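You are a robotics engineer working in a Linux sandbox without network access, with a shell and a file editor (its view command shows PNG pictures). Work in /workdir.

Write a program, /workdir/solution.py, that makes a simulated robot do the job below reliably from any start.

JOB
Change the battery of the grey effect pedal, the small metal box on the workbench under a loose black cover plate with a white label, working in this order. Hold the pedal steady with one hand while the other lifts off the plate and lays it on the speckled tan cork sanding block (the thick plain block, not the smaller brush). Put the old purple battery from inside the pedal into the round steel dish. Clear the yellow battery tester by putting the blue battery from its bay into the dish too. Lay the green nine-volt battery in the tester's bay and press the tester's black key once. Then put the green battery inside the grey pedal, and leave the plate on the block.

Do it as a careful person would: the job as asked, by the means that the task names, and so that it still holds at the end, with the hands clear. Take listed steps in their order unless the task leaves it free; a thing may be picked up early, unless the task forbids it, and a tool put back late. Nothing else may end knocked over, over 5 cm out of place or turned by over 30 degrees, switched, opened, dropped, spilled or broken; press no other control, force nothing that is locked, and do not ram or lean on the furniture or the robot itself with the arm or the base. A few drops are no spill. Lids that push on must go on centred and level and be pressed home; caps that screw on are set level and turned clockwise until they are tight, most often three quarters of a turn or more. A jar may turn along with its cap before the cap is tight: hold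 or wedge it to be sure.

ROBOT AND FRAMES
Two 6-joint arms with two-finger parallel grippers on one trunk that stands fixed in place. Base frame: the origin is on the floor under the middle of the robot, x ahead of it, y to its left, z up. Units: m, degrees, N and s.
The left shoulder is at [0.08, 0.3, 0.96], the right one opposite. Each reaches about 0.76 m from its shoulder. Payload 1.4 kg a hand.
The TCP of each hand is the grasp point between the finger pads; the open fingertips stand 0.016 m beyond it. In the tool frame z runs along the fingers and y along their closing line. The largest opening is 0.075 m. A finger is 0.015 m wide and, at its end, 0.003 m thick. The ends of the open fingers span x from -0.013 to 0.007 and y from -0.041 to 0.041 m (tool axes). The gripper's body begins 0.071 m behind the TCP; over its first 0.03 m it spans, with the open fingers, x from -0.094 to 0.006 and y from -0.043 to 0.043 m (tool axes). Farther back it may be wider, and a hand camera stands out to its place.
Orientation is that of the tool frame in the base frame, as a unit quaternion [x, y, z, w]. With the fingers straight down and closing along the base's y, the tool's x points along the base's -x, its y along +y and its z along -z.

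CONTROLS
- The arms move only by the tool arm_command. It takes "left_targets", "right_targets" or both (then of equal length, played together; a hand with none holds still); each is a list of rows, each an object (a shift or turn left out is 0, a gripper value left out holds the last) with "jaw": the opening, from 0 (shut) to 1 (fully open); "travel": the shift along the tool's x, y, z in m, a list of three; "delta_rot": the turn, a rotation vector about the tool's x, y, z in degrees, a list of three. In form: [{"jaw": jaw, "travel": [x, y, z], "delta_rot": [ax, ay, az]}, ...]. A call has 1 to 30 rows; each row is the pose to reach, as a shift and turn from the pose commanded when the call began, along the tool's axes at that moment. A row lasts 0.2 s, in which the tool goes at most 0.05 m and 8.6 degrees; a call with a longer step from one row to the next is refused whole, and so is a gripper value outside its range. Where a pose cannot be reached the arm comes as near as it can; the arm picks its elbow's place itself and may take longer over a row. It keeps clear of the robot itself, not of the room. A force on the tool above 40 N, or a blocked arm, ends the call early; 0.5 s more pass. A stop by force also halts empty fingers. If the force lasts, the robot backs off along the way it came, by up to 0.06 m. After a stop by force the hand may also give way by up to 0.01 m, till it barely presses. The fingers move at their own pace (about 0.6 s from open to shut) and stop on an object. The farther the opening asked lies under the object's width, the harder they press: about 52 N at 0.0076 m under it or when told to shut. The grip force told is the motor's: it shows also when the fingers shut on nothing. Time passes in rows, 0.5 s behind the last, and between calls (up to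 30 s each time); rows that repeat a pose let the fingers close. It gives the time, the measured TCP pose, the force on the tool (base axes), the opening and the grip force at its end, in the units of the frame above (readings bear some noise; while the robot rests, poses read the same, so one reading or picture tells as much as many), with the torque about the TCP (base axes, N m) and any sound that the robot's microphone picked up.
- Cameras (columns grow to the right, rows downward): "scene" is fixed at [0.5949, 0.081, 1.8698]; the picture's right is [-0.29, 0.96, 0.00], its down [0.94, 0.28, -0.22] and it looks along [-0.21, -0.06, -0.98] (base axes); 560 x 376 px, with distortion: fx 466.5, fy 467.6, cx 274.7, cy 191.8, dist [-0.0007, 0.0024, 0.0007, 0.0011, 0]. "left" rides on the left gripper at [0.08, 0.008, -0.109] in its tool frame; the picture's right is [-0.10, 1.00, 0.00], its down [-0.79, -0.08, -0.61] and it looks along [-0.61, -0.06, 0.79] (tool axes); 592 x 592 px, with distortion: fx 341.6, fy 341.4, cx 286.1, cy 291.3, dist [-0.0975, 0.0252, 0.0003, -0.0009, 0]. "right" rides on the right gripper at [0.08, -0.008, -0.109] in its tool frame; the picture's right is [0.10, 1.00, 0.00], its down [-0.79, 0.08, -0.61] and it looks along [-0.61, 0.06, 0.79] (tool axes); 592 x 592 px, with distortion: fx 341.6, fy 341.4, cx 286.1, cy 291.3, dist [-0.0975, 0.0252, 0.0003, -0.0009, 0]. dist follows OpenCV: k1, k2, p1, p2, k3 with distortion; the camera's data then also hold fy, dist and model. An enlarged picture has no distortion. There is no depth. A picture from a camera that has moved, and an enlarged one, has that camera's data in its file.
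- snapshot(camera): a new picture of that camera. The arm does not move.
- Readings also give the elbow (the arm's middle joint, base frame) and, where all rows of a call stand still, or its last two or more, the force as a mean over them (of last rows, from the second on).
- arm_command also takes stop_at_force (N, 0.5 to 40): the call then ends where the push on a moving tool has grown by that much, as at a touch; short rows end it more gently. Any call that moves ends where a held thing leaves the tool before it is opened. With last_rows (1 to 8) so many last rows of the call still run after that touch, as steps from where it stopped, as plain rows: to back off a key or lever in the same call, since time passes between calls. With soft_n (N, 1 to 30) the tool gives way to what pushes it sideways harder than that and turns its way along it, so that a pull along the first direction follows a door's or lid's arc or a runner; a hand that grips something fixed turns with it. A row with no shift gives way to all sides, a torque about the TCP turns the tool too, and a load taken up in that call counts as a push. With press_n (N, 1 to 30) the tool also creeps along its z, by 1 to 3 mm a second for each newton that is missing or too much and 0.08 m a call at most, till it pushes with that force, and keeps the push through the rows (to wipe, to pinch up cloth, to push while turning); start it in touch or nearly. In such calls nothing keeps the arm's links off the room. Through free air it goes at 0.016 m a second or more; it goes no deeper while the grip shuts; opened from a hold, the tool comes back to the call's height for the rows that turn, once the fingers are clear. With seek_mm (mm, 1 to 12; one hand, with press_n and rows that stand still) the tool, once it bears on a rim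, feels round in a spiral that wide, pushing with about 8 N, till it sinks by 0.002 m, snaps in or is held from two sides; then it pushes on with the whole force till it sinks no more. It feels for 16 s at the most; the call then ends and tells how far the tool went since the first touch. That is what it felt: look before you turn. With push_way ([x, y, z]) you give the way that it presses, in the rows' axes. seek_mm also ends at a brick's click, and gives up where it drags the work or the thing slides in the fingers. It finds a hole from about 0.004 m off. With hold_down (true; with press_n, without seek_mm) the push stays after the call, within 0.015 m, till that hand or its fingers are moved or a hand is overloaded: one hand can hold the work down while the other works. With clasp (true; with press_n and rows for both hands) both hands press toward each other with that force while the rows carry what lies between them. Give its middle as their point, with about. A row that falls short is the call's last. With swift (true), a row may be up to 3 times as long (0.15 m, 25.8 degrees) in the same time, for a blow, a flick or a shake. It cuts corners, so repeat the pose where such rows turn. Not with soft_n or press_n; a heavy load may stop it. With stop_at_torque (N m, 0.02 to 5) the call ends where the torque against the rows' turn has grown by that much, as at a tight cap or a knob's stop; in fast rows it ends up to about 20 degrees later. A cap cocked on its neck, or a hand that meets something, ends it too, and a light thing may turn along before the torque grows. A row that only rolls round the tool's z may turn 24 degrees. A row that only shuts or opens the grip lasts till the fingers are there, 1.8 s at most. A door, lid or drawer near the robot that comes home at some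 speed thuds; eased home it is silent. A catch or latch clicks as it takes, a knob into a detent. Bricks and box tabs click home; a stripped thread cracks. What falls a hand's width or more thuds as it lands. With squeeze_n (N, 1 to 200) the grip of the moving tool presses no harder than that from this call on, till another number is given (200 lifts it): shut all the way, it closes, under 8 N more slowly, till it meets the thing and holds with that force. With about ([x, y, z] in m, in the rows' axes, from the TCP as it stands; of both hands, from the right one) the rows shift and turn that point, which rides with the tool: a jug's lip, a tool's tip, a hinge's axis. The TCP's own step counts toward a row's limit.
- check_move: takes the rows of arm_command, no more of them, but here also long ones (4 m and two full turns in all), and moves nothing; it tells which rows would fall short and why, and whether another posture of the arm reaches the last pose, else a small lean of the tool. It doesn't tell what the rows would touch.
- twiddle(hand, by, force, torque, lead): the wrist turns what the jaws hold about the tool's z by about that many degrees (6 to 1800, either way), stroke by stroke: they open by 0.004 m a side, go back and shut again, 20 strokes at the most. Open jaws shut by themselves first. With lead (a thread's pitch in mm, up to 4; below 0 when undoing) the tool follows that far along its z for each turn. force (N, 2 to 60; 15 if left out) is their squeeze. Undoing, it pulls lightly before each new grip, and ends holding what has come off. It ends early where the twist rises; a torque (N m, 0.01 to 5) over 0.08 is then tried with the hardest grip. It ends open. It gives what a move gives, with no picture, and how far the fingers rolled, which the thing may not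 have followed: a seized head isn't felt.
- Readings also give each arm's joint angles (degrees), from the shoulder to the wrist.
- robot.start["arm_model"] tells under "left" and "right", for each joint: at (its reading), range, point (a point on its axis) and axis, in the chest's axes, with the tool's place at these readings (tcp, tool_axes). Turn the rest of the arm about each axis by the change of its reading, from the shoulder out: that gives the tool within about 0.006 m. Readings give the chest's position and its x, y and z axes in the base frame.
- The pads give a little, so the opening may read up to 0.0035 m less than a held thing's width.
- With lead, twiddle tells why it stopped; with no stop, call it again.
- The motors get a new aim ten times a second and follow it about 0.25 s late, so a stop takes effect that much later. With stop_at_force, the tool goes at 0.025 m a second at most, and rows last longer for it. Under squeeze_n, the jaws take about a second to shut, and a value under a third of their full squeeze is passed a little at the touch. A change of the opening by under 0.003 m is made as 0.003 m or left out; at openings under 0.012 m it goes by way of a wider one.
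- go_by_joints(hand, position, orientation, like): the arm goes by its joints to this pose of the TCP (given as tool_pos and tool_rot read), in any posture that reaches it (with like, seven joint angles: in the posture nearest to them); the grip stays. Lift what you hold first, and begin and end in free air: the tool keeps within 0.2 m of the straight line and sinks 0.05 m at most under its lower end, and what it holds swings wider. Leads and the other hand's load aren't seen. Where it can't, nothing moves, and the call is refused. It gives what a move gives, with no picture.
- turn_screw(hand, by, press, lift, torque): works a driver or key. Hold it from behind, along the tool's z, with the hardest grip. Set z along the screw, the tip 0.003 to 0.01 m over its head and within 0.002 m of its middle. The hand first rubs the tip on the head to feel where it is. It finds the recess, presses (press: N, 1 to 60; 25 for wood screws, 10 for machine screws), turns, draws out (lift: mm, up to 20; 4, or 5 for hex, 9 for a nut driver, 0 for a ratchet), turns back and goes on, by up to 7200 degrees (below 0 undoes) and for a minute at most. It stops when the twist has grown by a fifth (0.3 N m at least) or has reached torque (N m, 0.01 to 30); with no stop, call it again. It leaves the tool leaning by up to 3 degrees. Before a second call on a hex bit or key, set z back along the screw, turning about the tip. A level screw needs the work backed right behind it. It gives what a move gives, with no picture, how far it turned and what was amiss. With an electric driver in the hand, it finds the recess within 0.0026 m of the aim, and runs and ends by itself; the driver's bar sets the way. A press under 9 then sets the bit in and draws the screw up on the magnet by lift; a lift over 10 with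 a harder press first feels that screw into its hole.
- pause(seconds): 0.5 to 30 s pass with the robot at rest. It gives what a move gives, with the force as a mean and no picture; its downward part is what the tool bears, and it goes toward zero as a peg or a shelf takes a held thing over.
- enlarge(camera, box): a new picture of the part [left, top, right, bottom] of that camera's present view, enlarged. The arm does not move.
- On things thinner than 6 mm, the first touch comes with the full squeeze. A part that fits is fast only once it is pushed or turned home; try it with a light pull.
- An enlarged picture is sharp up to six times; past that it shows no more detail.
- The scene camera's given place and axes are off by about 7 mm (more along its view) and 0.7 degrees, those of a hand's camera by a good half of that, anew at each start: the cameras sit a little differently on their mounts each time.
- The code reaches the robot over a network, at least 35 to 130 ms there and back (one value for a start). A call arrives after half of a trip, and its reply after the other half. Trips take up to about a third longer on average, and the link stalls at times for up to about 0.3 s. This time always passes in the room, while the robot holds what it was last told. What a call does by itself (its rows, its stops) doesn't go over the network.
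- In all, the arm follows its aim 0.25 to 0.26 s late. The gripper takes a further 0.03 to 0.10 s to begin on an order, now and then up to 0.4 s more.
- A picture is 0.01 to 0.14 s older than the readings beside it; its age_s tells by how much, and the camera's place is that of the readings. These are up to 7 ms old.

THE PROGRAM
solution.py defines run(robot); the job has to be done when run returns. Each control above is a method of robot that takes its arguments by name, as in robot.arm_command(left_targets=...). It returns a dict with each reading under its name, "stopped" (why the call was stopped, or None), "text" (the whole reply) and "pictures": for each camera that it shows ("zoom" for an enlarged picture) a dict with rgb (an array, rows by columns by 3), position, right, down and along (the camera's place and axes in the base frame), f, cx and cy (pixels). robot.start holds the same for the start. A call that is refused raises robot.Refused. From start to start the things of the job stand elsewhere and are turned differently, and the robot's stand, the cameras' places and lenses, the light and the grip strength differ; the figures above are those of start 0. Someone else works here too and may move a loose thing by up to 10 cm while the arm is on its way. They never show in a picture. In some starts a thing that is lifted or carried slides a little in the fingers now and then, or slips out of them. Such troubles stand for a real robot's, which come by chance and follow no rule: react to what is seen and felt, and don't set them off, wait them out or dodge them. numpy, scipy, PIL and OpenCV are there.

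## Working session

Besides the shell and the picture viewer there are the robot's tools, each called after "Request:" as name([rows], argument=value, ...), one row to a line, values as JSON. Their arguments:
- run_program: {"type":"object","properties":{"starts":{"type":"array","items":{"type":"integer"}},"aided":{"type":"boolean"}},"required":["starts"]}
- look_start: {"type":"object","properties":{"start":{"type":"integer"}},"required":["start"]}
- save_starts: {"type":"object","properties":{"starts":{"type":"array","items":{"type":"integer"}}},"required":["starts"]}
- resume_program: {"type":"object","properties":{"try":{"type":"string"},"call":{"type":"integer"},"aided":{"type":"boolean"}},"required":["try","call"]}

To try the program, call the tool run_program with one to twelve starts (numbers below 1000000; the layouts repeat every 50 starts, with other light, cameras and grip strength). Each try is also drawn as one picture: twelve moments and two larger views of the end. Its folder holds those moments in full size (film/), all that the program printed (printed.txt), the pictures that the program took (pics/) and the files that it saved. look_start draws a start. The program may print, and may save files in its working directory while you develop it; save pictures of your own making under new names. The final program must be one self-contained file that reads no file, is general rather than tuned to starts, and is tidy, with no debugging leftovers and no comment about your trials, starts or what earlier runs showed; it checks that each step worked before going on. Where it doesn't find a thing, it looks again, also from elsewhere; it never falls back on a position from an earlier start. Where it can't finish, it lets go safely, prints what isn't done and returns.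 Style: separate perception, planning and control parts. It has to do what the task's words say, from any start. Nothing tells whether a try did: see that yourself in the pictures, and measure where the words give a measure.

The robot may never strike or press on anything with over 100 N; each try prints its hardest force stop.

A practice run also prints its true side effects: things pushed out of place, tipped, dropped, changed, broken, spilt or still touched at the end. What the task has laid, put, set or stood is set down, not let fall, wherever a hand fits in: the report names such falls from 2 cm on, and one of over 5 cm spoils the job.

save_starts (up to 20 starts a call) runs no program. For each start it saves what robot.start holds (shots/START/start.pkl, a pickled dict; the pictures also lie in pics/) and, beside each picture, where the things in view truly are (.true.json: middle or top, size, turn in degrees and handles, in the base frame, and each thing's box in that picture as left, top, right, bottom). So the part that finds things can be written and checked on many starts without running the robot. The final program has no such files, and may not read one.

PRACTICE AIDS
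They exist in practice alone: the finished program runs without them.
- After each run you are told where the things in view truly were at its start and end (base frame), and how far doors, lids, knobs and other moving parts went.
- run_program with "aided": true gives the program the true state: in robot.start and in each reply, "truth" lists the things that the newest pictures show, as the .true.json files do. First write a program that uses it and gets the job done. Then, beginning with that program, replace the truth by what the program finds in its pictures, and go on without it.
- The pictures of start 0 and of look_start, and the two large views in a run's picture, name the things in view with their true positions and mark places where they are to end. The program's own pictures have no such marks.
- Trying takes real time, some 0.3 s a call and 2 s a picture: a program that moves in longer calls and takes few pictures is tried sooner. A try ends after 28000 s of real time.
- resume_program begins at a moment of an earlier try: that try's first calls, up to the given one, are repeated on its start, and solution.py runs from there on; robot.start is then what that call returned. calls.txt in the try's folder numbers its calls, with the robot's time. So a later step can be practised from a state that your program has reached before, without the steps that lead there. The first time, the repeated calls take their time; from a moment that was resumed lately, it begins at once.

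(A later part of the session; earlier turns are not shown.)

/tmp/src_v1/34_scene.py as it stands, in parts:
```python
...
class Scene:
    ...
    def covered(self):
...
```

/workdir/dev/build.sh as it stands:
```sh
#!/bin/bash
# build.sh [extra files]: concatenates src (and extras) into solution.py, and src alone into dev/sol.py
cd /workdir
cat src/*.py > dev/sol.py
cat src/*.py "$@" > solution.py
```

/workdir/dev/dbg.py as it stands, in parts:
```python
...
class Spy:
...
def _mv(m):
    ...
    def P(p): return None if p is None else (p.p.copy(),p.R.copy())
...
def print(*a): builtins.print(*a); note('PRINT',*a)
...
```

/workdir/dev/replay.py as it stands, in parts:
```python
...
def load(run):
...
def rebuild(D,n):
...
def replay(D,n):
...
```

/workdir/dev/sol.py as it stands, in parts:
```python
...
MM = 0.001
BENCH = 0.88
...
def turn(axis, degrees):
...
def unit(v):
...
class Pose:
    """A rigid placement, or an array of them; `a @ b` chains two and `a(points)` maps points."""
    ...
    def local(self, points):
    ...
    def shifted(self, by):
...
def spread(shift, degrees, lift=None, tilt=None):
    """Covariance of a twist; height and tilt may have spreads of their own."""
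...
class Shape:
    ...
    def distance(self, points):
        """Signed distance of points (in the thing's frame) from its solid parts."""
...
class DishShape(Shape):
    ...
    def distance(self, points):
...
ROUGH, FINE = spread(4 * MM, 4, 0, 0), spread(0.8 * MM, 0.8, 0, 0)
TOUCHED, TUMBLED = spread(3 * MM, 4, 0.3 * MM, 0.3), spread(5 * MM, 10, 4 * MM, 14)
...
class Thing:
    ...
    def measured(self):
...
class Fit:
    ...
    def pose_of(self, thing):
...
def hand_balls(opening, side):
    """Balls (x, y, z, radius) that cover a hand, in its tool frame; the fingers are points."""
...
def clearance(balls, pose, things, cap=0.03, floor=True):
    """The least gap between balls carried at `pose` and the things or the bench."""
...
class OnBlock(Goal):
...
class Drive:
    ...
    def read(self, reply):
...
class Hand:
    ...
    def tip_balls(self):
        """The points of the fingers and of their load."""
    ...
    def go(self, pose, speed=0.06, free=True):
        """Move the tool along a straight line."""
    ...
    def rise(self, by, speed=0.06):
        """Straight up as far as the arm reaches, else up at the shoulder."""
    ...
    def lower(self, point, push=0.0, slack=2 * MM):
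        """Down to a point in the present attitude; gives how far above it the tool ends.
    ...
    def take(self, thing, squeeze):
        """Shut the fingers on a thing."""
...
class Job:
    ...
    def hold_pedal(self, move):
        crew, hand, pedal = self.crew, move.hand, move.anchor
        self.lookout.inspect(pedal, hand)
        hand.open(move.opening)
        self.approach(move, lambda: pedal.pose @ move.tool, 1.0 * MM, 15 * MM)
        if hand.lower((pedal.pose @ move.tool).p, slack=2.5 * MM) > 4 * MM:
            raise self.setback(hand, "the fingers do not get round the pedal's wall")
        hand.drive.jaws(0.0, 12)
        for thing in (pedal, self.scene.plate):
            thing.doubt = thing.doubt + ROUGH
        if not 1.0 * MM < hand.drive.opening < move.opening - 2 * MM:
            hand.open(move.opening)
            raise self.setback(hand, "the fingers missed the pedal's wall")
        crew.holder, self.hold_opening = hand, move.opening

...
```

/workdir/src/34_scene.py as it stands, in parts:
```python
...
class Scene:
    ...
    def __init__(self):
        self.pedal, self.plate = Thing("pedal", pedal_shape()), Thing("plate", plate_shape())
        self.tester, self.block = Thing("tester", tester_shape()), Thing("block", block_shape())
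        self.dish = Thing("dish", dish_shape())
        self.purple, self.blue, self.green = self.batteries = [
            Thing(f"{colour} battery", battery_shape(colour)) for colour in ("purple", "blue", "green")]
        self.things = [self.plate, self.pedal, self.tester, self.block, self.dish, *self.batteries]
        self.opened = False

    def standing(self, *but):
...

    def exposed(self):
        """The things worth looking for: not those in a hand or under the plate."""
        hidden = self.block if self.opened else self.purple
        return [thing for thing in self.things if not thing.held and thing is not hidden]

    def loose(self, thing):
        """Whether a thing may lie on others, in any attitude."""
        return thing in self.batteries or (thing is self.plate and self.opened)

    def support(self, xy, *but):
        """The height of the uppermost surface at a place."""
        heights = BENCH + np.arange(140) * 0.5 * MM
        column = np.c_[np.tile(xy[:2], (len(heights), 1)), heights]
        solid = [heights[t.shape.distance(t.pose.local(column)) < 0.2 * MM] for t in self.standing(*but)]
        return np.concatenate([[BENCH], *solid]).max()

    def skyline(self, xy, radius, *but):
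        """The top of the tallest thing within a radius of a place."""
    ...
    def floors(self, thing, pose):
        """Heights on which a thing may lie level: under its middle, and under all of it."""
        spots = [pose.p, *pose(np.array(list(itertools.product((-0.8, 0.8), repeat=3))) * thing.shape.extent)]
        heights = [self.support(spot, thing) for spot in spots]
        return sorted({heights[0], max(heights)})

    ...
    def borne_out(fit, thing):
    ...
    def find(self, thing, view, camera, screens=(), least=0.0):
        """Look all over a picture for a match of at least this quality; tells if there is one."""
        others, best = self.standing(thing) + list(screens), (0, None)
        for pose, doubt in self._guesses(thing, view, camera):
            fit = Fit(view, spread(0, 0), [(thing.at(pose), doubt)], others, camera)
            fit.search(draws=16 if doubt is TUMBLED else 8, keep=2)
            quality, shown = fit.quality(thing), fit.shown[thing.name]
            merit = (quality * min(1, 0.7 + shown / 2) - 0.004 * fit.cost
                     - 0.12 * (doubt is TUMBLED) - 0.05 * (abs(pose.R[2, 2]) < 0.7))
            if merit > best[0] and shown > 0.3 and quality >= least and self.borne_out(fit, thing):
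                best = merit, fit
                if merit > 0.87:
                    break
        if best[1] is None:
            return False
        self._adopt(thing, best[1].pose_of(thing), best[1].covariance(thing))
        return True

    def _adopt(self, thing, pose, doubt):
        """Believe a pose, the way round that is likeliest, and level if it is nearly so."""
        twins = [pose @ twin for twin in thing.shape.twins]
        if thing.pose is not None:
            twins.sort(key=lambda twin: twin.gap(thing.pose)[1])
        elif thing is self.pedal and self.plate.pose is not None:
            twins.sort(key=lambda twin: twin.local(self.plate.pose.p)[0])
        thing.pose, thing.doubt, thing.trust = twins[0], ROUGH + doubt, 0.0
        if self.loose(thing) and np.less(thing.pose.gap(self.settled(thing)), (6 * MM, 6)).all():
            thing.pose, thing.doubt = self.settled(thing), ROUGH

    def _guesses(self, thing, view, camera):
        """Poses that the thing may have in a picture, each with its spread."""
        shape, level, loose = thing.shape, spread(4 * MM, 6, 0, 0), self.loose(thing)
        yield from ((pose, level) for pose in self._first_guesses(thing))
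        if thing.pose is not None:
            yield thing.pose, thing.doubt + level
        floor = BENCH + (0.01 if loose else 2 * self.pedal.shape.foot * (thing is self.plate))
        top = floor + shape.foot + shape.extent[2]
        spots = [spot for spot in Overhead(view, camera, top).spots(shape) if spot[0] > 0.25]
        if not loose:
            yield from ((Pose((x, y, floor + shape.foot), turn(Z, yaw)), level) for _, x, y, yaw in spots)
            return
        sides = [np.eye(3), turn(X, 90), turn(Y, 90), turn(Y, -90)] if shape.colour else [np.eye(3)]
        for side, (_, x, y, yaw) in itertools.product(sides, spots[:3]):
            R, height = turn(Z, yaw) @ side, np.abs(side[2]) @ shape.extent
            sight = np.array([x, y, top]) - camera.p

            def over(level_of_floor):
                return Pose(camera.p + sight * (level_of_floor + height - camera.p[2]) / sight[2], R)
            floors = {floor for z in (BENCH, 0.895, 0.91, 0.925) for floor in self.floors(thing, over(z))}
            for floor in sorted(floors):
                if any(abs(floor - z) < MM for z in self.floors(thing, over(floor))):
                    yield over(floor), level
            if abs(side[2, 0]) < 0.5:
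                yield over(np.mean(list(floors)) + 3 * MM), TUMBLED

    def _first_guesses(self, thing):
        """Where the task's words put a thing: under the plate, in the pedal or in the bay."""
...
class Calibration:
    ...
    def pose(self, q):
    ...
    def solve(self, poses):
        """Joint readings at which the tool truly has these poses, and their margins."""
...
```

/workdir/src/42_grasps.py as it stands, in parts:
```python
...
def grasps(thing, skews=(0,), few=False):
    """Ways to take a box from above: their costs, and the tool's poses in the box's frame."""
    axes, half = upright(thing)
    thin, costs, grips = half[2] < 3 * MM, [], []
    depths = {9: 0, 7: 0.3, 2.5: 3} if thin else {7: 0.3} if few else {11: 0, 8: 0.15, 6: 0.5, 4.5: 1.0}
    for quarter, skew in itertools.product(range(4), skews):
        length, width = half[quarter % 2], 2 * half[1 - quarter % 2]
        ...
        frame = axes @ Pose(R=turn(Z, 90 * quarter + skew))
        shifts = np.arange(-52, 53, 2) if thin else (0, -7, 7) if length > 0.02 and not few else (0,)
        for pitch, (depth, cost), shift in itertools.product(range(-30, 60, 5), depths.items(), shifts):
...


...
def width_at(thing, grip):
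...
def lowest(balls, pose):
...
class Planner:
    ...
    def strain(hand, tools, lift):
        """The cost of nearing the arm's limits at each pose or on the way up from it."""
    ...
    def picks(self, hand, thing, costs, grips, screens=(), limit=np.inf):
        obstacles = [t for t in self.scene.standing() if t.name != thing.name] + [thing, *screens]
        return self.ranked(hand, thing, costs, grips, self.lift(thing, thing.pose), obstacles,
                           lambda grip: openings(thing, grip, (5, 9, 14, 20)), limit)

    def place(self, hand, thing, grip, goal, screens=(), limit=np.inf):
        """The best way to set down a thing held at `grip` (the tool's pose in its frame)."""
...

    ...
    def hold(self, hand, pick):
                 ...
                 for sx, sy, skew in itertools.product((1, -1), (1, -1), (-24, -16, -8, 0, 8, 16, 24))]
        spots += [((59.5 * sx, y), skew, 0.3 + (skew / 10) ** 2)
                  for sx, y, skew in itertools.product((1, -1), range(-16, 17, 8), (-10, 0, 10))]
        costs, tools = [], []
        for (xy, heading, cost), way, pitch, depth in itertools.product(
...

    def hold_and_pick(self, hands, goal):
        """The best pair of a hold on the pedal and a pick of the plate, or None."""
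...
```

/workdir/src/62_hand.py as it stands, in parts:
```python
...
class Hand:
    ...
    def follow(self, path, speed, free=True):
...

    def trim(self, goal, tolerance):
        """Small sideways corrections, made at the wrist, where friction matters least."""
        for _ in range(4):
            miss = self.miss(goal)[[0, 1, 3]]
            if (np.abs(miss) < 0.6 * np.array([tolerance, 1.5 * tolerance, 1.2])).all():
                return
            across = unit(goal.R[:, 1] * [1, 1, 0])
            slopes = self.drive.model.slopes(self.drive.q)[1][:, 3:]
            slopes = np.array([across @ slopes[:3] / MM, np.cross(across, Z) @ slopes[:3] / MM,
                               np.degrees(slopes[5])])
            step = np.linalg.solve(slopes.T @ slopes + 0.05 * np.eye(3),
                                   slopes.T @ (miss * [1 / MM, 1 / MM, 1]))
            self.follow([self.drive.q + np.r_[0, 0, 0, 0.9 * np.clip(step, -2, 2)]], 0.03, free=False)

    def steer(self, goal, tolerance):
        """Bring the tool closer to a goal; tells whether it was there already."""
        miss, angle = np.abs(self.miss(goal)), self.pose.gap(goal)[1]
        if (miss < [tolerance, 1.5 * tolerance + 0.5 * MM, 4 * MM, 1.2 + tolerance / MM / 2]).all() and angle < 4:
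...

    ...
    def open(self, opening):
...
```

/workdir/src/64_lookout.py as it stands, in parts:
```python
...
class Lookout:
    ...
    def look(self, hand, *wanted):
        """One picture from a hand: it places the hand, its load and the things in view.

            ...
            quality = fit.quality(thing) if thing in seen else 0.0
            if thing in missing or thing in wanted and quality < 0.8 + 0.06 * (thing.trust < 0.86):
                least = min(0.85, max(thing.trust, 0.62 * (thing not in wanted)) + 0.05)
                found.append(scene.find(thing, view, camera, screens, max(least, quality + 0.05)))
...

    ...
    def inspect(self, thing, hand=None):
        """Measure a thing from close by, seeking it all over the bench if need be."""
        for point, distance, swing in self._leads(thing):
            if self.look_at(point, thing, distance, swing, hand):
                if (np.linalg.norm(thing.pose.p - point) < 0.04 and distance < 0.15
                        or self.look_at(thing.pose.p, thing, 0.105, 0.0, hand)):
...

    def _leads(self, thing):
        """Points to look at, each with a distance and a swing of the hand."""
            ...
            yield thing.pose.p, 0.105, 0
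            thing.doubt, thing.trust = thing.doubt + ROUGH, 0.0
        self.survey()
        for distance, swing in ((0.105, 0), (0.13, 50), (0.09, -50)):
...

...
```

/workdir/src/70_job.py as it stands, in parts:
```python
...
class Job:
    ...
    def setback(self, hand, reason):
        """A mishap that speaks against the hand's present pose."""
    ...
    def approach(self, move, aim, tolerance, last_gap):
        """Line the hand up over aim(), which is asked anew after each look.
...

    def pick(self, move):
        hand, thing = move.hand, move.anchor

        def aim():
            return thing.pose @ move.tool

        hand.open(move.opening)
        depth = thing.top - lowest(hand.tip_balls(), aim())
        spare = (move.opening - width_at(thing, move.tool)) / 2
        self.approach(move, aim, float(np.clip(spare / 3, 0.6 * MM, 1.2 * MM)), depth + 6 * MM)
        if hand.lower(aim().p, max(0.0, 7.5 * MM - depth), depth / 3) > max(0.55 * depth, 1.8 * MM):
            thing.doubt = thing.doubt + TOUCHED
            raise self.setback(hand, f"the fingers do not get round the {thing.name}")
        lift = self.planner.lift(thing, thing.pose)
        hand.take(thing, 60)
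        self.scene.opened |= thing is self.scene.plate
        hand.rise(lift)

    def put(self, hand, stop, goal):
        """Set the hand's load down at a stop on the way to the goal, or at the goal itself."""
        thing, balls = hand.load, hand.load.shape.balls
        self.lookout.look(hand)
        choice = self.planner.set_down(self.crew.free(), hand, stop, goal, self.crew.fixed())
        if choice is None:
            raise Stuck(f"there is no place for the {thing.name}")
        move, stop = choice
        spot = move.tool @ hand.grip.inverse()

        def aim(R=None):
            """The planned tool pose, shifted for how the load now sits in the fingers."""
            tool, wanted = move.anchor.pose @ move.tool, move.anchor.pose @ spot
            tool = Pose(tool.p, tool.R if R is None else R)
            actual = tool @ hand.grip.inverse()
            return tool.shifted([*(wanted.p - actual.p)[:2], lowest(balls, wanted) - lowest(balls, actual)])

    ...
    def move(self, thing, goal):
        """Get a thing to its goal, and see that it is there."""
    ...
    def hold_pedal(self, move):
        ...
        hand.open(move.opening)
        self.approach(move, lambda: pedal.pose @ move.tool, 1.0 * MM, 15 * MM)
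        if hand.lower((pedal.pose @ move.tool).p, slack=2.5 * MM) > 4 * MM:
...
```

View /workdir/view/a.png

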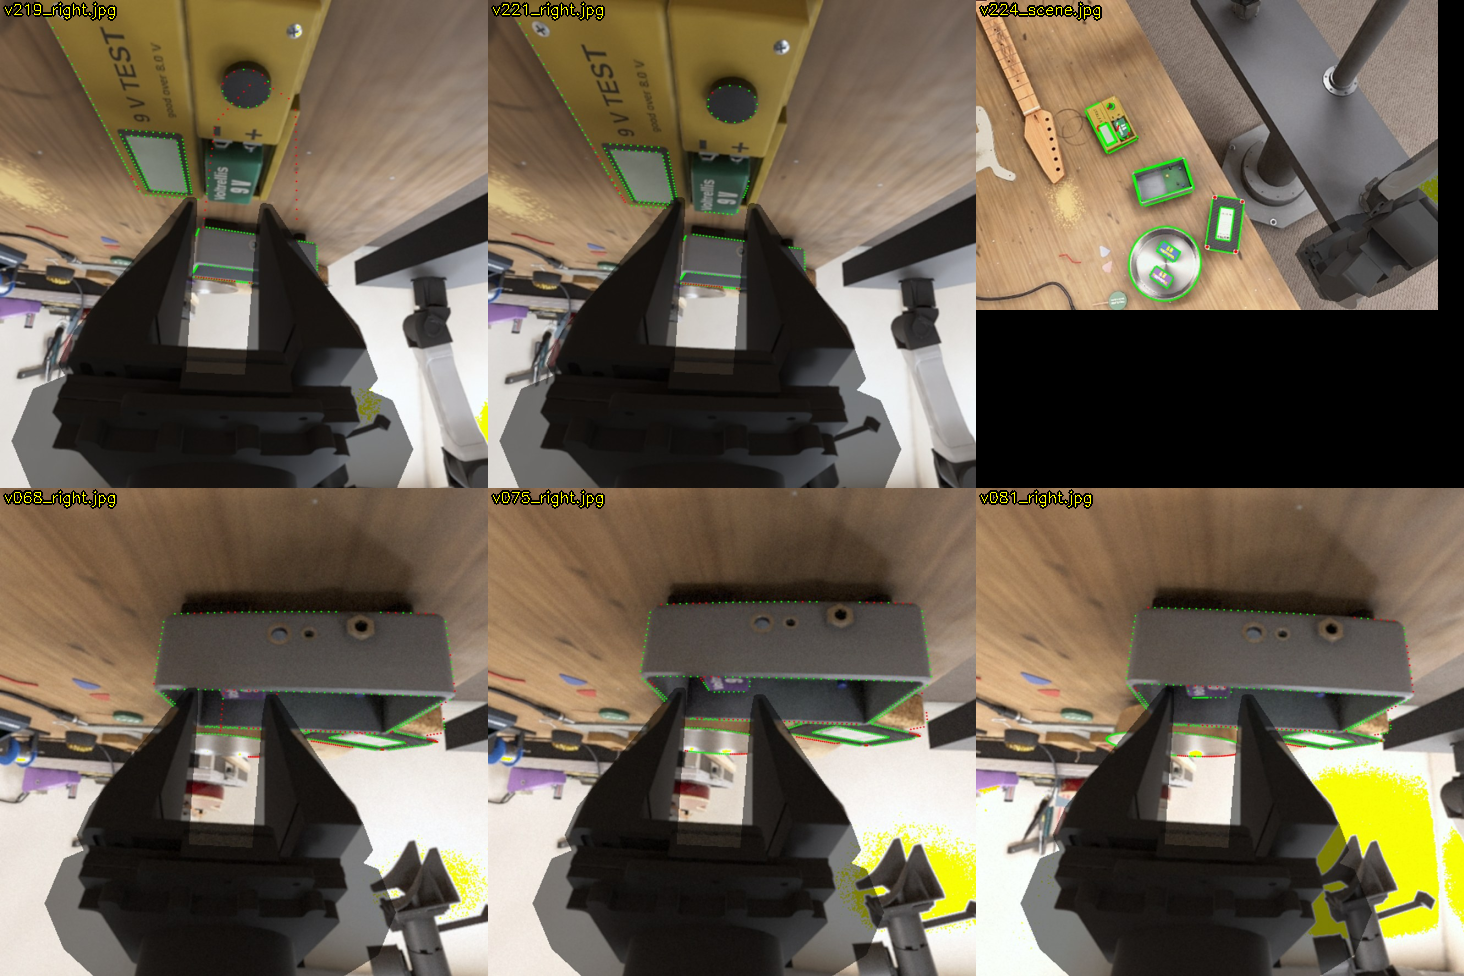

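```bash
cd /workdir/runs; sed -n '/look #23/,/look #33/p' 017_start12/trace.txt | cut -c1-100; cat ../dev/t25.py
```

```text
  look #23 right 2.0s corr [ 0.2 -0.9 -0.4 -0.1  0.  -0. ] pla 0.80/66 e[ 4.1 -9.6  0.5]-0 | ped 0.0
  steer miss [ 1.7  2.9 -2.5  0.4] angle 0.6
   #24 t=56 right rows=2  [539.9  10.9 944.3] w=18.2 g=0 F= [ 0.4 -0.8  1.2]
   #25 t=57 right rows=2  [537.8  10.6 939.6] w=18.2 g=0 F= [-4.3 -1.8 -0.2]
   #26 t=58 right rows=2  [542.6  12.6 942.1] w=18.2 g=0 F= [ 2.4 -0.1  0.5]
   #27 t=60 right rows=2  [533.5   8.5 931.4] w=18.2 g=0 F= [-4.8 -1.7 -1.2]
  look #28 right 1.2s corr [0. 0. 0. 0. 0. 0.] ped? 0.59/83 e[ 2.1 -3.5  0. ]1
  steer miss [-4.8  3.  10.1  0.1] angle 2.1
   #29 t=62 right rows=2  [537.7  10.9 937.2] w=18.2 g=0 F= [3.2 1.  1.9]
   #30 t=63 right rows=2  [540.2  12.5 937.7] w=18.2 g=0 F= [2.  0.9 0.6]
   #31 t=64 right rows=2  [535.8  10.3 932.1] w=18.2 g=0 F= [-1.7 -1.4 -1.3]
   #32 t=65 right rows=2  [538.5  11.7 933.6] w=18.2 g=0 F= [-2.2 -0.1 -0.9]
  look #33 right 1.0s corr [-1.  -0.4 -2.1  0.  -0.1 -0. ] ped 0.77/83 e[ 2.6 -3.3  0. ]1
  look #231 right 3.6s corr [ 0.4  0.2  0.3  0.1 -0.  -0. ] ped 0.88/73 e[ 2.9 -7.7  0. ]-1 | tes 0.
  steer miss [-0.1  0.3  1.4 -0.1] angle 0.2
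   #232 t=459 right rows=4  [ 503.6 -126.5  915.7] w=68.1 g=0 F= [0.7 0.  3.2]
  lowered; off by [1.7 0.8 0.2] (np.float64(0.002999999999997831), np.float64(0.001500000000000723))
   #233 t=461 right rows=1 jaw=0.0 [ 504.5 -127.3  915.7] w=43.7 g=60 F= [1.5 1.6 3.3]
   #234 t=462 right rows=3  [ 503.2 -126.8  932.6] w=43.7 g=60 F= [-4.  -3.7 -2.7]
  look #235 right 0.7s corr [-1.   0.3  0.2 -0.   0.1 -0.1] ped 0.93/73 e[ 2.7 -7.7  0. ]-1 | tes 0.
     grip [10.1 -1.6 18.3]  yaw -1 pitch 40 roll -0 load tilt [ 0. -1.]
 approach right pedal cost 2.95 at [501.8  26.6 934.3] yaw -11 pitch 41 roll 8 open 52
   #236 t=466 right rows=12  [505.3  29.8 973.9] w=43.7 g=60 F= [ 0.2 -0.2 -0.1]
  look #237 right 1.1s corr [ 0.4 -2.  -1.8 -0.2  0.  -0. ] ped 0.86/160 e[ 2.3 -8.1  0. ]-1 | tes 0
     grip [ 9.7 -1.4 18.2]  yaw -10 pitch 41 roll 9 load tilt [-9.2 -1.4]
   #238 t=469 right rows=2  [506.   29.6 963.8] w=43.7 g=60 F= [ 0.  -0.3 -0.1]
  look #239 right 1.0s corr [-0.2  0.6  0.1 -0.   0.   0. ] ped 0.85/142 e[ 2.3 -8.2  0. ]-1 | tes 0
     grip [ 9.7 -1.6 18.4]  yaw -10 pitch 41 roll 8 load tilt [-8.  -1.4]
  steer miss [-0.7  0.5 -1.4 -0.5] angle 0.6
   #240 t=472 right rows=10  [506.5  28.  924.8] w=43.7 g=60 F= [3.6 3.5 1.1]
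  lowered; off by [ 0.2 -0.7 -5.7] () {'push': 0.004, 'slack': 0.003}
   #241 t=474 right rows=3 jaw=52.0 [506.7  29.1 924.6] w=51.7 g=0 F= [ 0.   0.4 -1.3]
   #242 t=476 right rows=6  [506.7  29.  945.9] w=51.7 g=0 F= [-2.5 -1.8 -1.4]
INSPECT green battery
   #243 t=478 right rows=10  [ 474.3   14.4 1004.9] w=51.7 g=0 F= [-3.8 -3.8 -3.9]
  look #244 right 1.5s corr [-1.   2.5  1.4  0.1  0.2  0.4] pla 0.88/84 e[ 2.4 -8.2  0.5]-0 | ped 0.
   #245 t=484 right rows=18  [ 266.7 -331.1 1056.9] w=51.7 g=0 F= [2.1 0.3 2.4]
  survey #246 1.8s pla 0.77/206 e[ 2.4 -8.2  0.5]-0 | ped 0.95/250 e[ 2.3 -7.5  0. ]-0 | tes 0.81/19
PRINT The battery is changed.
TRUTH ped [475.  39. 904.] yaw -10.0 tilt 0; pla [398. 187. 911.] yaw 53.0 tilt 0; blo [397. 188. 89
from replay import *
import replay as rp,time
for st in (1,2,3,4,5,6):
    D=load(f'013_start{st}'); ns=[l['n'] for l in D['looks'] if 'n' in l and not l['opened'] and all(t[1] is not None for t in l['things'][:5])]
    job,L,by=rebuild(D,ns[3]); P=job.planner; s=job.scene; g=OnBlock(s,s.block); t=time.time()
    r=P.hold_and_pick(job.crew.hands,g); builtins.print(st,s.pedal.pose.p*1e3,'%.1f'%(time.time()-t),*['\n    '+rp._mv(m) for m in r or []])
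```

```bash
cd /workdir; python3 - <<'E'
import re
def sub(f,a,b,n=1):
    s=open(f).read(); assert s.count(a)>=1,(f,a); open(f,'w').write(s.replace(a,b) if n==0 else s.replace(a,b,n))
f='src/62_hand.py'
s=open(f).read()
i=s.index('    def trim('); j=s.index('    def steer(')
s=s[:i]+'''    def trim(self, goal, tolerance):
        """Small sideways corrections, made at the wrist, where friction matters least."""
        across, scale = unit(goal.R[:, 1] * [1, 1, 0]), np.array([1 / MM, 1 / MM, 0.3 / MM, 1])
        gain, last, height = 0.9, np.zeros(4), self.miss(goal)[2]
        for _ in range(4):
            miss = self.miss(goal) - [0, 0, height, 0]
            if (np.abs(miss) < 0.6 * np.array([tolerance, 1.5 * tolerance, np.inf, 1.2])).all():
                return
            if miss * scale @ last < -0.5 * last @ last:
                gain /= 2
            last, slopes = miss * scale, self.drive.model.slopes(self.drive.q)[1][:, 3:]
            slopes = scale[:, None] * np.array([across @ slopes[:3], np.cross(across, Z) @ slopes[:3],
                                                slopes[2], np.degrees(slopes[5])])
            step = np.linalg.solve(slopes.T @ slopes + 0.05 * np.eye(3), slopes.T @ last)
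            self.follow([self.drive.q + np.r_[0, 0, 0, gain * np.clip(step, -2, 2)]], 0.03, free=False)

'''+s[j:]
open(f,'w').write(s)

f='src/34_scene.py'
sub(f,'''        self.opened = False
''','')
sub(f,'''    def exposed(self):
        """The things worth looking for: not those in a hand or under the plate."""
        hidden = self.block if self.opened else self.purple
        return [thing for thing in self.things if not thing.held and thing is not hidden]

    def loose(self, thing):
        """Whether a thing may lie on others, in any attitude."""
        return thing in self.batteries or (thing is self.plate and self.opened)
''','''    def covered(self, thing):
        """Whether the plate lies over a thing."""
        if self.plate.pose is None or thing.pose is None or self.plate.held:
            return False
        offset = self.plate.pose.p - thing.pose.p
        return np.linalg.norm(offset[:2]) < 0.04 and offset[2] > 0.01

    def exposed(self):
        """The things worth looking for: not those in a hand or under the plate."""
        hidden = [self.block] * self.covered(self.block) + [self.purple] * self.covered(self.pedal)
        return (thing for thing in self.things if not thing.held and thing not in hidden)

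    def loose(self, thing):
        """Whether a thing may lie on others, in any attitude."""
        return thing in self.batteries or thing is self.plate
''')
E
grep -n "opened\|exposed\|\.loose" src/*.py dev/dbg.py dev/replay.py
```

```text
src/34_scene.py:26:    def exposed(self):
src/34_scene.py:128:        if self.loose(thing) and np.less(thing.pose.gap(self.settled(thing)), (6 * MM, 6)).all():
src/34_scene.py:133:        shape, level, loose = thing.shape, spread(4 * MM, 6, 0, 0), self.loose(thing)
src/64_lookout.py:102:        return seen + [thing for thing in scene.exposed() if thing not in seen
src/70_job.py:85:        self.scene.opened |= thing is self.scene.plate
src/70_job.py:146:        elif not self.scene.opened:
dev/dbg.py:63:    _looks.append(dict(kind=kind,side=hand and hand.side,wanted=[t.name for t in w],opened=L.scene.opened,things=[(t.name,P(t.pose),t.doubt.copy(),t.held) for t in L.scene.things],trust={t.name:t.trust for t in L.scene.things},
dev/replay.py:17:    job.scene.opened=L['opened']; by={t.name:t for t in job.scene.things}
```

```bash
cd /workdir; cat > dev/ed.py <<'E'
def sub(f,a,b):
    f='/workdir/'+f; s=open(f).read(); assert s.count(a)==1,(f,s.count(a),a); open(f,'w').write(s.replace(a,b))
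def between(f,a,b,new):
    f='/workdir/'+f; s=open(f).read(); i=s.index(a); j=s.index(b,i) if b else len(s); open(f,'w').write(s[:i]+new+s[j:])
E
python3 - <<'E'
import sys; sys.path.insert(0,'dev')
from ed import *
f='src/34_scene.py'
between(f,'    def exposed(','    def support(','''    def exposed(self):
        """The things worth looking for: not those in a hand or under the plate."""
        for thing in self.things:
            hidden = (thing is self.block and self.covered(thing)
                      or thing is self.purple and self.covered(self.pedal))
            if not thing.held and not hidden:
                yield thing

    def loose(self, thing):
        """Whether a thing may lie on others, in any attitude."""
        return thing in self.batteries or (thing is self.plate and thing.pose is not None)

''')
sub(f,'''        """Heights on which a thing may lie level: under its middle, and under all of it."""
''','''        """Heights on which a thing may lie level: under its middle, and under all of it."""
        if thing is self.plate:
            return [self.skyline(pose.p, MM, thing)]
''')
sub(f,'''            if merit > best[0] and shown > 0.3 and quality >= least and self.borne_out(fit, thing):
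''','''            if (merit > best[0] and shown > 0.3 + 0.3 * thing.trust and quality >= least
                    and self.borne_out(fit, thing) and not self._clashes(thing, fit.pose_of(thing))):
''')
sub(f,'''    def _adopt(self''','''    def _clashes(self, thing, pose):
        """Whether a pose would put a thing well inside another that has been measured."""
        core = pose(0.6 * thing.shape.balls[:, :3])
        return self.loose(thing) and any(
            other.measured and other.shape.distance(other.pose.local(core)).min() < -2 * MM
            for other in self.standing(thing))

    def _adopt(self''')
sub(f,'''        floor = BENCH + (0.01 if loose else 2 * self.pedal.shape.foot * (thing is self.plate))
''','''        floor = BENCH + (0.015 if loose else 2 * self.pedal.shape.foot * (thing is self.plate))
''')
f='src/64_lookout.py'
sub(f,'''            if thing in missing or thing in wanted and quality < 0.8 + 0.06 * (thing.trust < 0.86):
''','''            if thing in missing or thing in wanted and (not quality or max(quality, thing.trust) < 0.86):
''')
f='src/42_grasps.py'
sub(f,'''    depths = {9: 0, 7: 0.3, 2.5: 3} if thin''','''    depths = {11: 0, 8: 0.4, 2.5: 3} if thin''')
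sub(f,'''np.arange(-52, 53, 2) if thin''','''np.arange(-50, 51, 2) if thin''')
sub(f,'''        obstacles = [t for t in self.scene.standing() if t.name != thing.name] + [thing, *screens]
''','''        obstacles = [t for t in self.scene.standing() if t.name != thing.name] + list(screens)
        obstacles += [thing] * bool(thing.shape.colour)
''')
sub(f,'''    def place(self, hand''','''    def run_up(self, move):
        """From where to slide the fingers round the plate, as a shift in its frame.

        The plate all but fills the open hand, and a fingertip that lands on it tips it over.
        The shift is zero for other things, and where there is no room beyond the plate's end.
        """
        hand, thing = move.hand, move.anchor
        if thing is self.scene.plate:
            balls = hand_balls(move.opening, hand.sign)
            points = (thing.pose @ move.tool)(balls[:, :3])
            along = thing.pose.local(points[points[:, 2] < thing.top + 5 * MM])[:, 0]
            way = np.sign(along.mean())
            shift = X * way * (thing.shape.extent[0] + 7 * MM - (way * along).min())
            start = thing.pose @ move.tool.shifted(shift)
            if (clearance(balls, start, self.scene.standing()) > 3 * MM
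                    and self.strain(hand, start, 0.02) < np.inf):
                return shift
        return np.zeros(3)

    def place(self, hand''')
sub(f,'''        spots += [((59.5 * sx, y), skew, 0.3 + (skew / 10) ** 2)
                  for sx, y, skew in itertools.product((1, -1), range(-16, 17, 8), (-10, 0, 10))]
''','''        spots += [((59.5 * sx, y), 0, 0.3) for sx, y in itertools.product((1, -1), range(-16, 17, 8))]
''')
f='src/70_job.py'
between(f,'    def pick(self, move):','    def put(self','''    def pick(self, move):
        hand, thing, run_up = move.hand, move.anchor, self.planner.run_up(move)

        def aim():
            return thing.pose @ move.tool.shifted(run_up)

        hand.open(move.opening)
        depth = thing.top - lowest(hand.tip_balls(), aim())
        spare = (move.opening - width_at(thing, move.tool)) / 2
        tolerance = 1.2 * MM if run_up.any() else float(np.clip(spare / 3, 0.6 * MM, 1.2 * MM))
        self.approach(move, aim, tolerance, depth + 6 * MM)
        short = hand.lower(aim().p, max(0.0, 7.5 * MM - depth), depth / 3)
        if short > max(0.55 * depth, 1.8 * MM) or run_up.any() and not self.slide_in(move, -run_up):
            thing.doubt = thing.doubt + TOUCHED
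            raise self.setback(hand, f"the fingers do not get round the {thing.name}")
        lift = self.planner.lift(thing, thing.pose)
        hand.take(thing, 60)
        hand.rise(lift)

    def slide_in(self, move, way):
        """Step level along `way` till the fingers are round the thing; tells if they get there."""
        hand, thing, ahead = move.hand, move.anchor, move.anchor.pose.R @ unit(way)
        for _ in range(math.ceil(np.linalg.norm(way) / 0.007) + 4):
            self.lookout.look(hand, thing)
            goal = thing.pose @ move.tool
            rest = (goal.p - hand.pose.p) @ ahead
            if rest < 3 * MM and (np.abs(hand.miss(goal)[[0, 2]]) < 4 * MM).all():
                return True
            hand.trim(goal.shifted(-ahead * rest), 0.8 * MM)
            hand.go(Pose(goal.p - ahead * max(0.0, rest - 8 * MM), hand.pose.R), 0.025, free=False)
            thing.doubt = thing.doubt + spread(1.5 * MM, 2, 0, 0)
        return False

''')
sub(f,'elif not self.scene.opened:','elif self.scene.covered(self.scene.pedal):')
sub(f,'lambda: pedal.pose @ move.tool, 1.0 * MM, 15 * MM)','lambda: pedal.pose @ move.tool, 1.5 * MM, 16 * MM)')
sub('dev/dbg.py','opened=L.scene.opened','opened=not L.scene.covered(L.scene.pedal)')
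sub('dev/replay.py',"job.scene.opened=L['opened']; ","")
E
dev/build.sh dev/dbg.py
cat > dev/t25.py <<'E'
from replay import *
import replay as rp,time
for run in sys.argv[1:]:
    D=load(run); ns=[l['n'] for l in D['looks'] if 'n' in l and not l['opened'] and all(t[1] is not None for t in l['things'][:5])]
    job,L,by=rebuild(D,ns[3]); P=job.planner; s=job.scene; g=OnBlock(s,s.block); t=time.time()
    r=P.hold_and_pick(job.crew.hands,g); builtins.print(run,s.pedal.pose.p*1e3,'%.1f'%(time.time()-t),*['\n    '+rp._mv(m) for m in r or []], r and P.run_up(r[1])*1e3)
E
OMP_NUM_THREADS=1 timeout 500 python3 dev/t25.py 016_start{2,3,6,8} 017_start{4,7,9,10,11,12,13,14}; cd runs; OMP_NUM_THREADS=1 timeout 200 python3 ../dev/replay.py 017_start12 221 | cut -c1-250;  OMP_NUM_THREADS=1 timeout 200 python3 ../dev/replay.py 017_start4 75 81 | cut -c1-250;  OMP_NUM_THREADS=1 timeout 200 python3 ../dev/replay.py 017_start7 47 49 | cut -c1-250
```

```text
016_start2 [477.6 -28.  904. ] 0.9 
    right pedal cost 0.99 at [537.1 -50.2 934.3] yaw 90 pitch 50 roll -0 open 18 
    left plate cost 0.78 at [399.4 -21.  937.3] yaw -1 pitch 20 roll 0 open 75 [-29.7  -0.   -0. ]
016_start3 [525.2  34.  904. ] 7.5 
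    right pedal cost 3.21 at [578.7  -3.2 933.5] yaw 61 pitch 55 roll 0 open 26 
    left plate cost 1.43 at [444.7  41.2 937.1] yaw -0 pitch 30 roll 0 open 75 [-26.1  -0.   -0. ]
016_start6 [537.6  38.3 904. ] 5.5 
    right pedal cost 2.34 at [590.3   1.5 936.3] yaw 54 pitch 50 roll 0 open 22 
    left plate cost 2.33 at [457.   44.5 937.1] yaw 0 pitch 30 roll 0 open 75 [-26.1  -0.   -0. ]
016_start8 [515.8 -27.1 904. ] 5.3 
    right pedal cost 3.20 at [569.2 -64.4 933.5] yaw 61 pitch 55 roll 0 open 26 
    left plate cost 0.99 at [435.1 -20.2 937.1] yaw -1 pitch 30 roll 0 open 75 [-26.1  -0.   -0. ]
017_start4 [522.4 -65.9 904. ] 6.5 
    right pedal cost 3.45 at [ 575.3 -104.   935.5] yaw 61 pitch 55 roll 0 open 22 
    left plate cost 3.85 at [441.7 -58.9 936.8] yaw -1 pitch 35 roll -0 open 75 [-25.9  -0.   -0. ]
017_start7 [471.  -19.6 904. ] 1.7 
    right pedal cost 1.17 at [530.8 -32.6 933.5] yaw 91 pitch 55 roll 0 open 18 
    left plate cost 0.85 at [391.5 -13.8 937.3] yaw 0 pitch 20 roll -0 open 75 [-27.7  -0.   -0. ]
017_start9 [457.2  -9.9 904. ] 1.1 
    right pedal cost 0.97 at [516.4 -32.9 934.9] yaw 89 pitch 45 roll 0 open 18 
    left plate cost 0.81 at [377.3  -1.7 937.3] yaw -1 pitch 20 roll 0 open 75 [-27.7  -0.   -0. ]
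017_start10 [455.2 -23.5 904. ] 1.4 
    right pedal cost 1.17 at [514.8 -29.  933.5] yaw 91 pitch 55 roll 0 open 18 
    left plate cost 0.83 at [375.2 -17.  937.3] yaw -0 pitch 20 roll 0 open 75 [-27.7  -0.   -0. ]
017_start11 [518.9  36.5 904. ] 2.6 
    right pedal cost 2.00 at [571.7  -0.1 936.9] yaw 54 pitch 45 roll 0 open 22 
    left plate cost 1.52 at [437.9  42.8 936.8] yaw 0 pitch 35 roll 0 open 75 [-25.9  -0.   -0. ]
017_start12 [473.2  21.9 904. ] 1.6 
    right pedal cost 1.69 at [533.    0.5 933.5] yaw 91 pitch 55 roll 0 open 18 
    left plate cost 0.71 at [393.7  28.5 937.1] yaw -0 pitch 15 roll 0 open 75 [-27.8  -0.   -0. ]
017_start13 [419.5  40.  904. ] 1.0 
    right pedal cost 1.06 at [479.3  18.3 934.3] yaw 91 pitch 50 roll 0 open 18 
    left plate cost 0.71 at [340.1  46.4 937.1] yaw 0 pitch 15 roll 0 open 75 [-27.8  -0.   -0. ]
017_start14 [524.2 -17.7 904. ] 7.7 
    right pedal cost 3.24 at [577.4 -55.4 933.5] yaw 61 pitch 55 roll 0 open 26 
    left plate cost 1.05 at [443.3 -10.2 937.1] yaw -1 pitch 30 roll 0 open 75 [-26.1  -0.   -0. ]
  look #221 right 0.6s corr [ 0.3 -0.7 -0.2  0.  -0.1 -0. ] ped 0.82/109 e[ 3.3 -7.6  0. ]-1 | tes 0.92/155 e[ 4.  -6.3  0. ]-0 | gre 0.75/39 e[ 2.8 -6.4  0.3]0
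  look #75 right 1.0s corr [ 0.  -0.2  0.6 -0.1  0.  -0. ] pla 0.87/162 e[5.  2.2 0.4]1 | ped 0.80/210 e[2.2 7.1 0. ]-0 | blo? 0.03/31 e[3.  3.9 0. ]1 | dis 0.71/57 e[ 1.3  0.5 -0. ] | pur 0.83/15 e[3.2 8.7 0.5]-1
  look #81 right 4.2s corr [-0.5  0.9 -0.2  0.   0.1 -0. ] pla 0.86/139 e[5.4 2.2 0.4]1 | ped 0.79/206 e[2.6 6.9 0. ]-0 | blo? 0.27/20 e[3.  3.9 0. ]1 | dis 0.65/99 e[ 0.9  0.4 -0. ] | pur? 0.10/18 e[4.4 9.6 0.5]4
  look #47 right 4.6s corr [ 0.8  0.7  0.9  0.2 -0.2 -0.2] pla 0.97/120 e[ 0.1 -1.1  0.5]1 | ped 0.87/250 e[0.8 0.3 0. ]1 | tes 0.89/132 e[2.2 2.2 0. ]0 | blo 0.67/60 e[-1.6  0.  -0. ]-0 | dis 0.79/139 e[-2.3  0.5 -0. ] | blu 0.98/21 e[0.6 5.1 4.5]17
  survey #49 4.6s pla 0.39/206 e[1.4 0.1 0.5]1 | ped 0.91/129 e[0.6 0.1 0. ]1 | tes 0.73/220 e[2.1 1.9 0. ]0 | blo 0.98/104 e[-1.7  0.7  0. ]0 | dis 0.97/180 e[-2.   0.4 -0. ] | pur 0.90/43 e[1.5 2.2 0.5]1 | blu 0.94/50 e[0.8 5.1 4.6]179 | gre 0.95/4
```

```bash
cd /workdir; python3 - <<'E'
import sys; sys.path.insert(0,'dev')
from ed import *
f='src/34_scene.py'
sub(f,'''        for pose, doubt in self._guesses(thing, view, camera):
''','''        for odds, pose, doubt in self._guesses(thing, view, camera):
''')
sub(f,'''            merit = (quality * min(1, 0.7 + shown / 2) - 0.004 * fit.cost
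                     - 0.12 * (doubt is TUMBLED) - 0.05 * (abs(pose.R[2, 2]) < 0.7))
''','''            merit = odds + quality * min(1, 0.7 + shown / 2) - 0.004 * fit.cost
''')
sub(f,'''        """Poses that the thing may have in a picture, each with its spread."""''','''        """Poses that the thing may have in a picture: (bonus for being likely, pose, spread)."""''')
sub(f,'''        yield from ((pose, level) for pose in self._first_guesses(thing))
        if thing.pose is not None:
            yield thing.pose, thing.doubt + level
''','''        for pose in self._first_guesses(thing):
            yield 0.15 * (loose and thing.pose is None), pose, level
        if thing.pose is not None:
            yield -0.05 * (abs(thing.pose.R[2, 2]) < 0.7), thing.pose, thing.doubt + level
''')
sub(f,'''            yield from ((Pose((x, y, floor + shape.foot), turn(Z, yaw)), level) for _, x, y, yaw in spots)
''','''            for _, x, y, yaw in spots:
                yield 0.0, Pose((x, y, floor + shape.foot), turn(Z, yaw)), level
''')
sub(f,'''                    yield over(floor), level
''','''                    yield -0.05 * (side[2, 2] < 0.5), over(floor), level
''')
sub(f,'''                yield over(np.mean(list(floors)) + 3 * MM), TUMBLED
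''','''                yield -0.12 - 0.05 * (side[2, 2] < 0.5), over(np.mean(list(floors)) + 3 * MM), TUMBLED
''')
sub('src/64_lookout.py','''        for point, distance, swing in self._leads(thing):
''','''        for point, distance, swing in self._leads(thing):
            thing.trust = 0.0
''')
sub('src/64_lookout.py','''            thing.doubt, thing.trust = thing.doubt + ROUGH, 0.0
''','''            thing.doubt = thing.doubt + ROUGH
''')
E
dev/build.sh dev/dbg.py; cd runs; for r in 017_start7 016_start6 017_start12; do OMP_NUM_THREADS=1 timeout 200 python3 ../dev/replay.py $r 5 | cut -c1-330; done
```

```text
  survey #5 9.8s pla 0.33/206 e[0.5 1.  0.5]0 | ped 0.23/235 e[ 0.3  1.5 -0. ]1 | tes 0.24/128 e[2.3 2.  0. ]2 | blo 0.99/104 e[-1.4 -1.5 -0. ]1 | dis 0.97/180 e[-1.4  0.7  0. ] | blu 0.82/50 e[0.7 2.2 0.5]-0 | gre 0.92/47 e[1.5 4.5 0.5]-178
  survey #5 7.4s pla 0.33/206 e[17.5  8.4  0.5]1 | ped 0.93/136 e[17.7  9.1 -0. ]1 | tes 0.28/176 e[21.9  9.9  0. ]2 | blo 0.97/104 e[16.   7.3 -0. ]1 | dis 0.96/180 e[15.4 10.5  0. ] | blu 0.75/50 e[19.1  9.7  0.5]1 | gre 0.96/50 e[17.5 10.6  0.5]-179
  survey #5 7.3s pla 0.28/205 e[ 2.8 -7.5  0.5]-1 | ped 0.95/168 e[ 3.1 -7.9  0. ]0 | tes 0.11/198 e[ 5.6 -7.6  0. ]2 | blo 0.96/104 e[ 1.8 -6.7 -0. ]0 | dis 0.98/180 e[ 2.1 -6.2  0. ] | blu 0.85/50 e[ 4.1 -8.7  0.5]3 | gre 0.96/43 e[ 3.4 -8.3  0.5]0
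```

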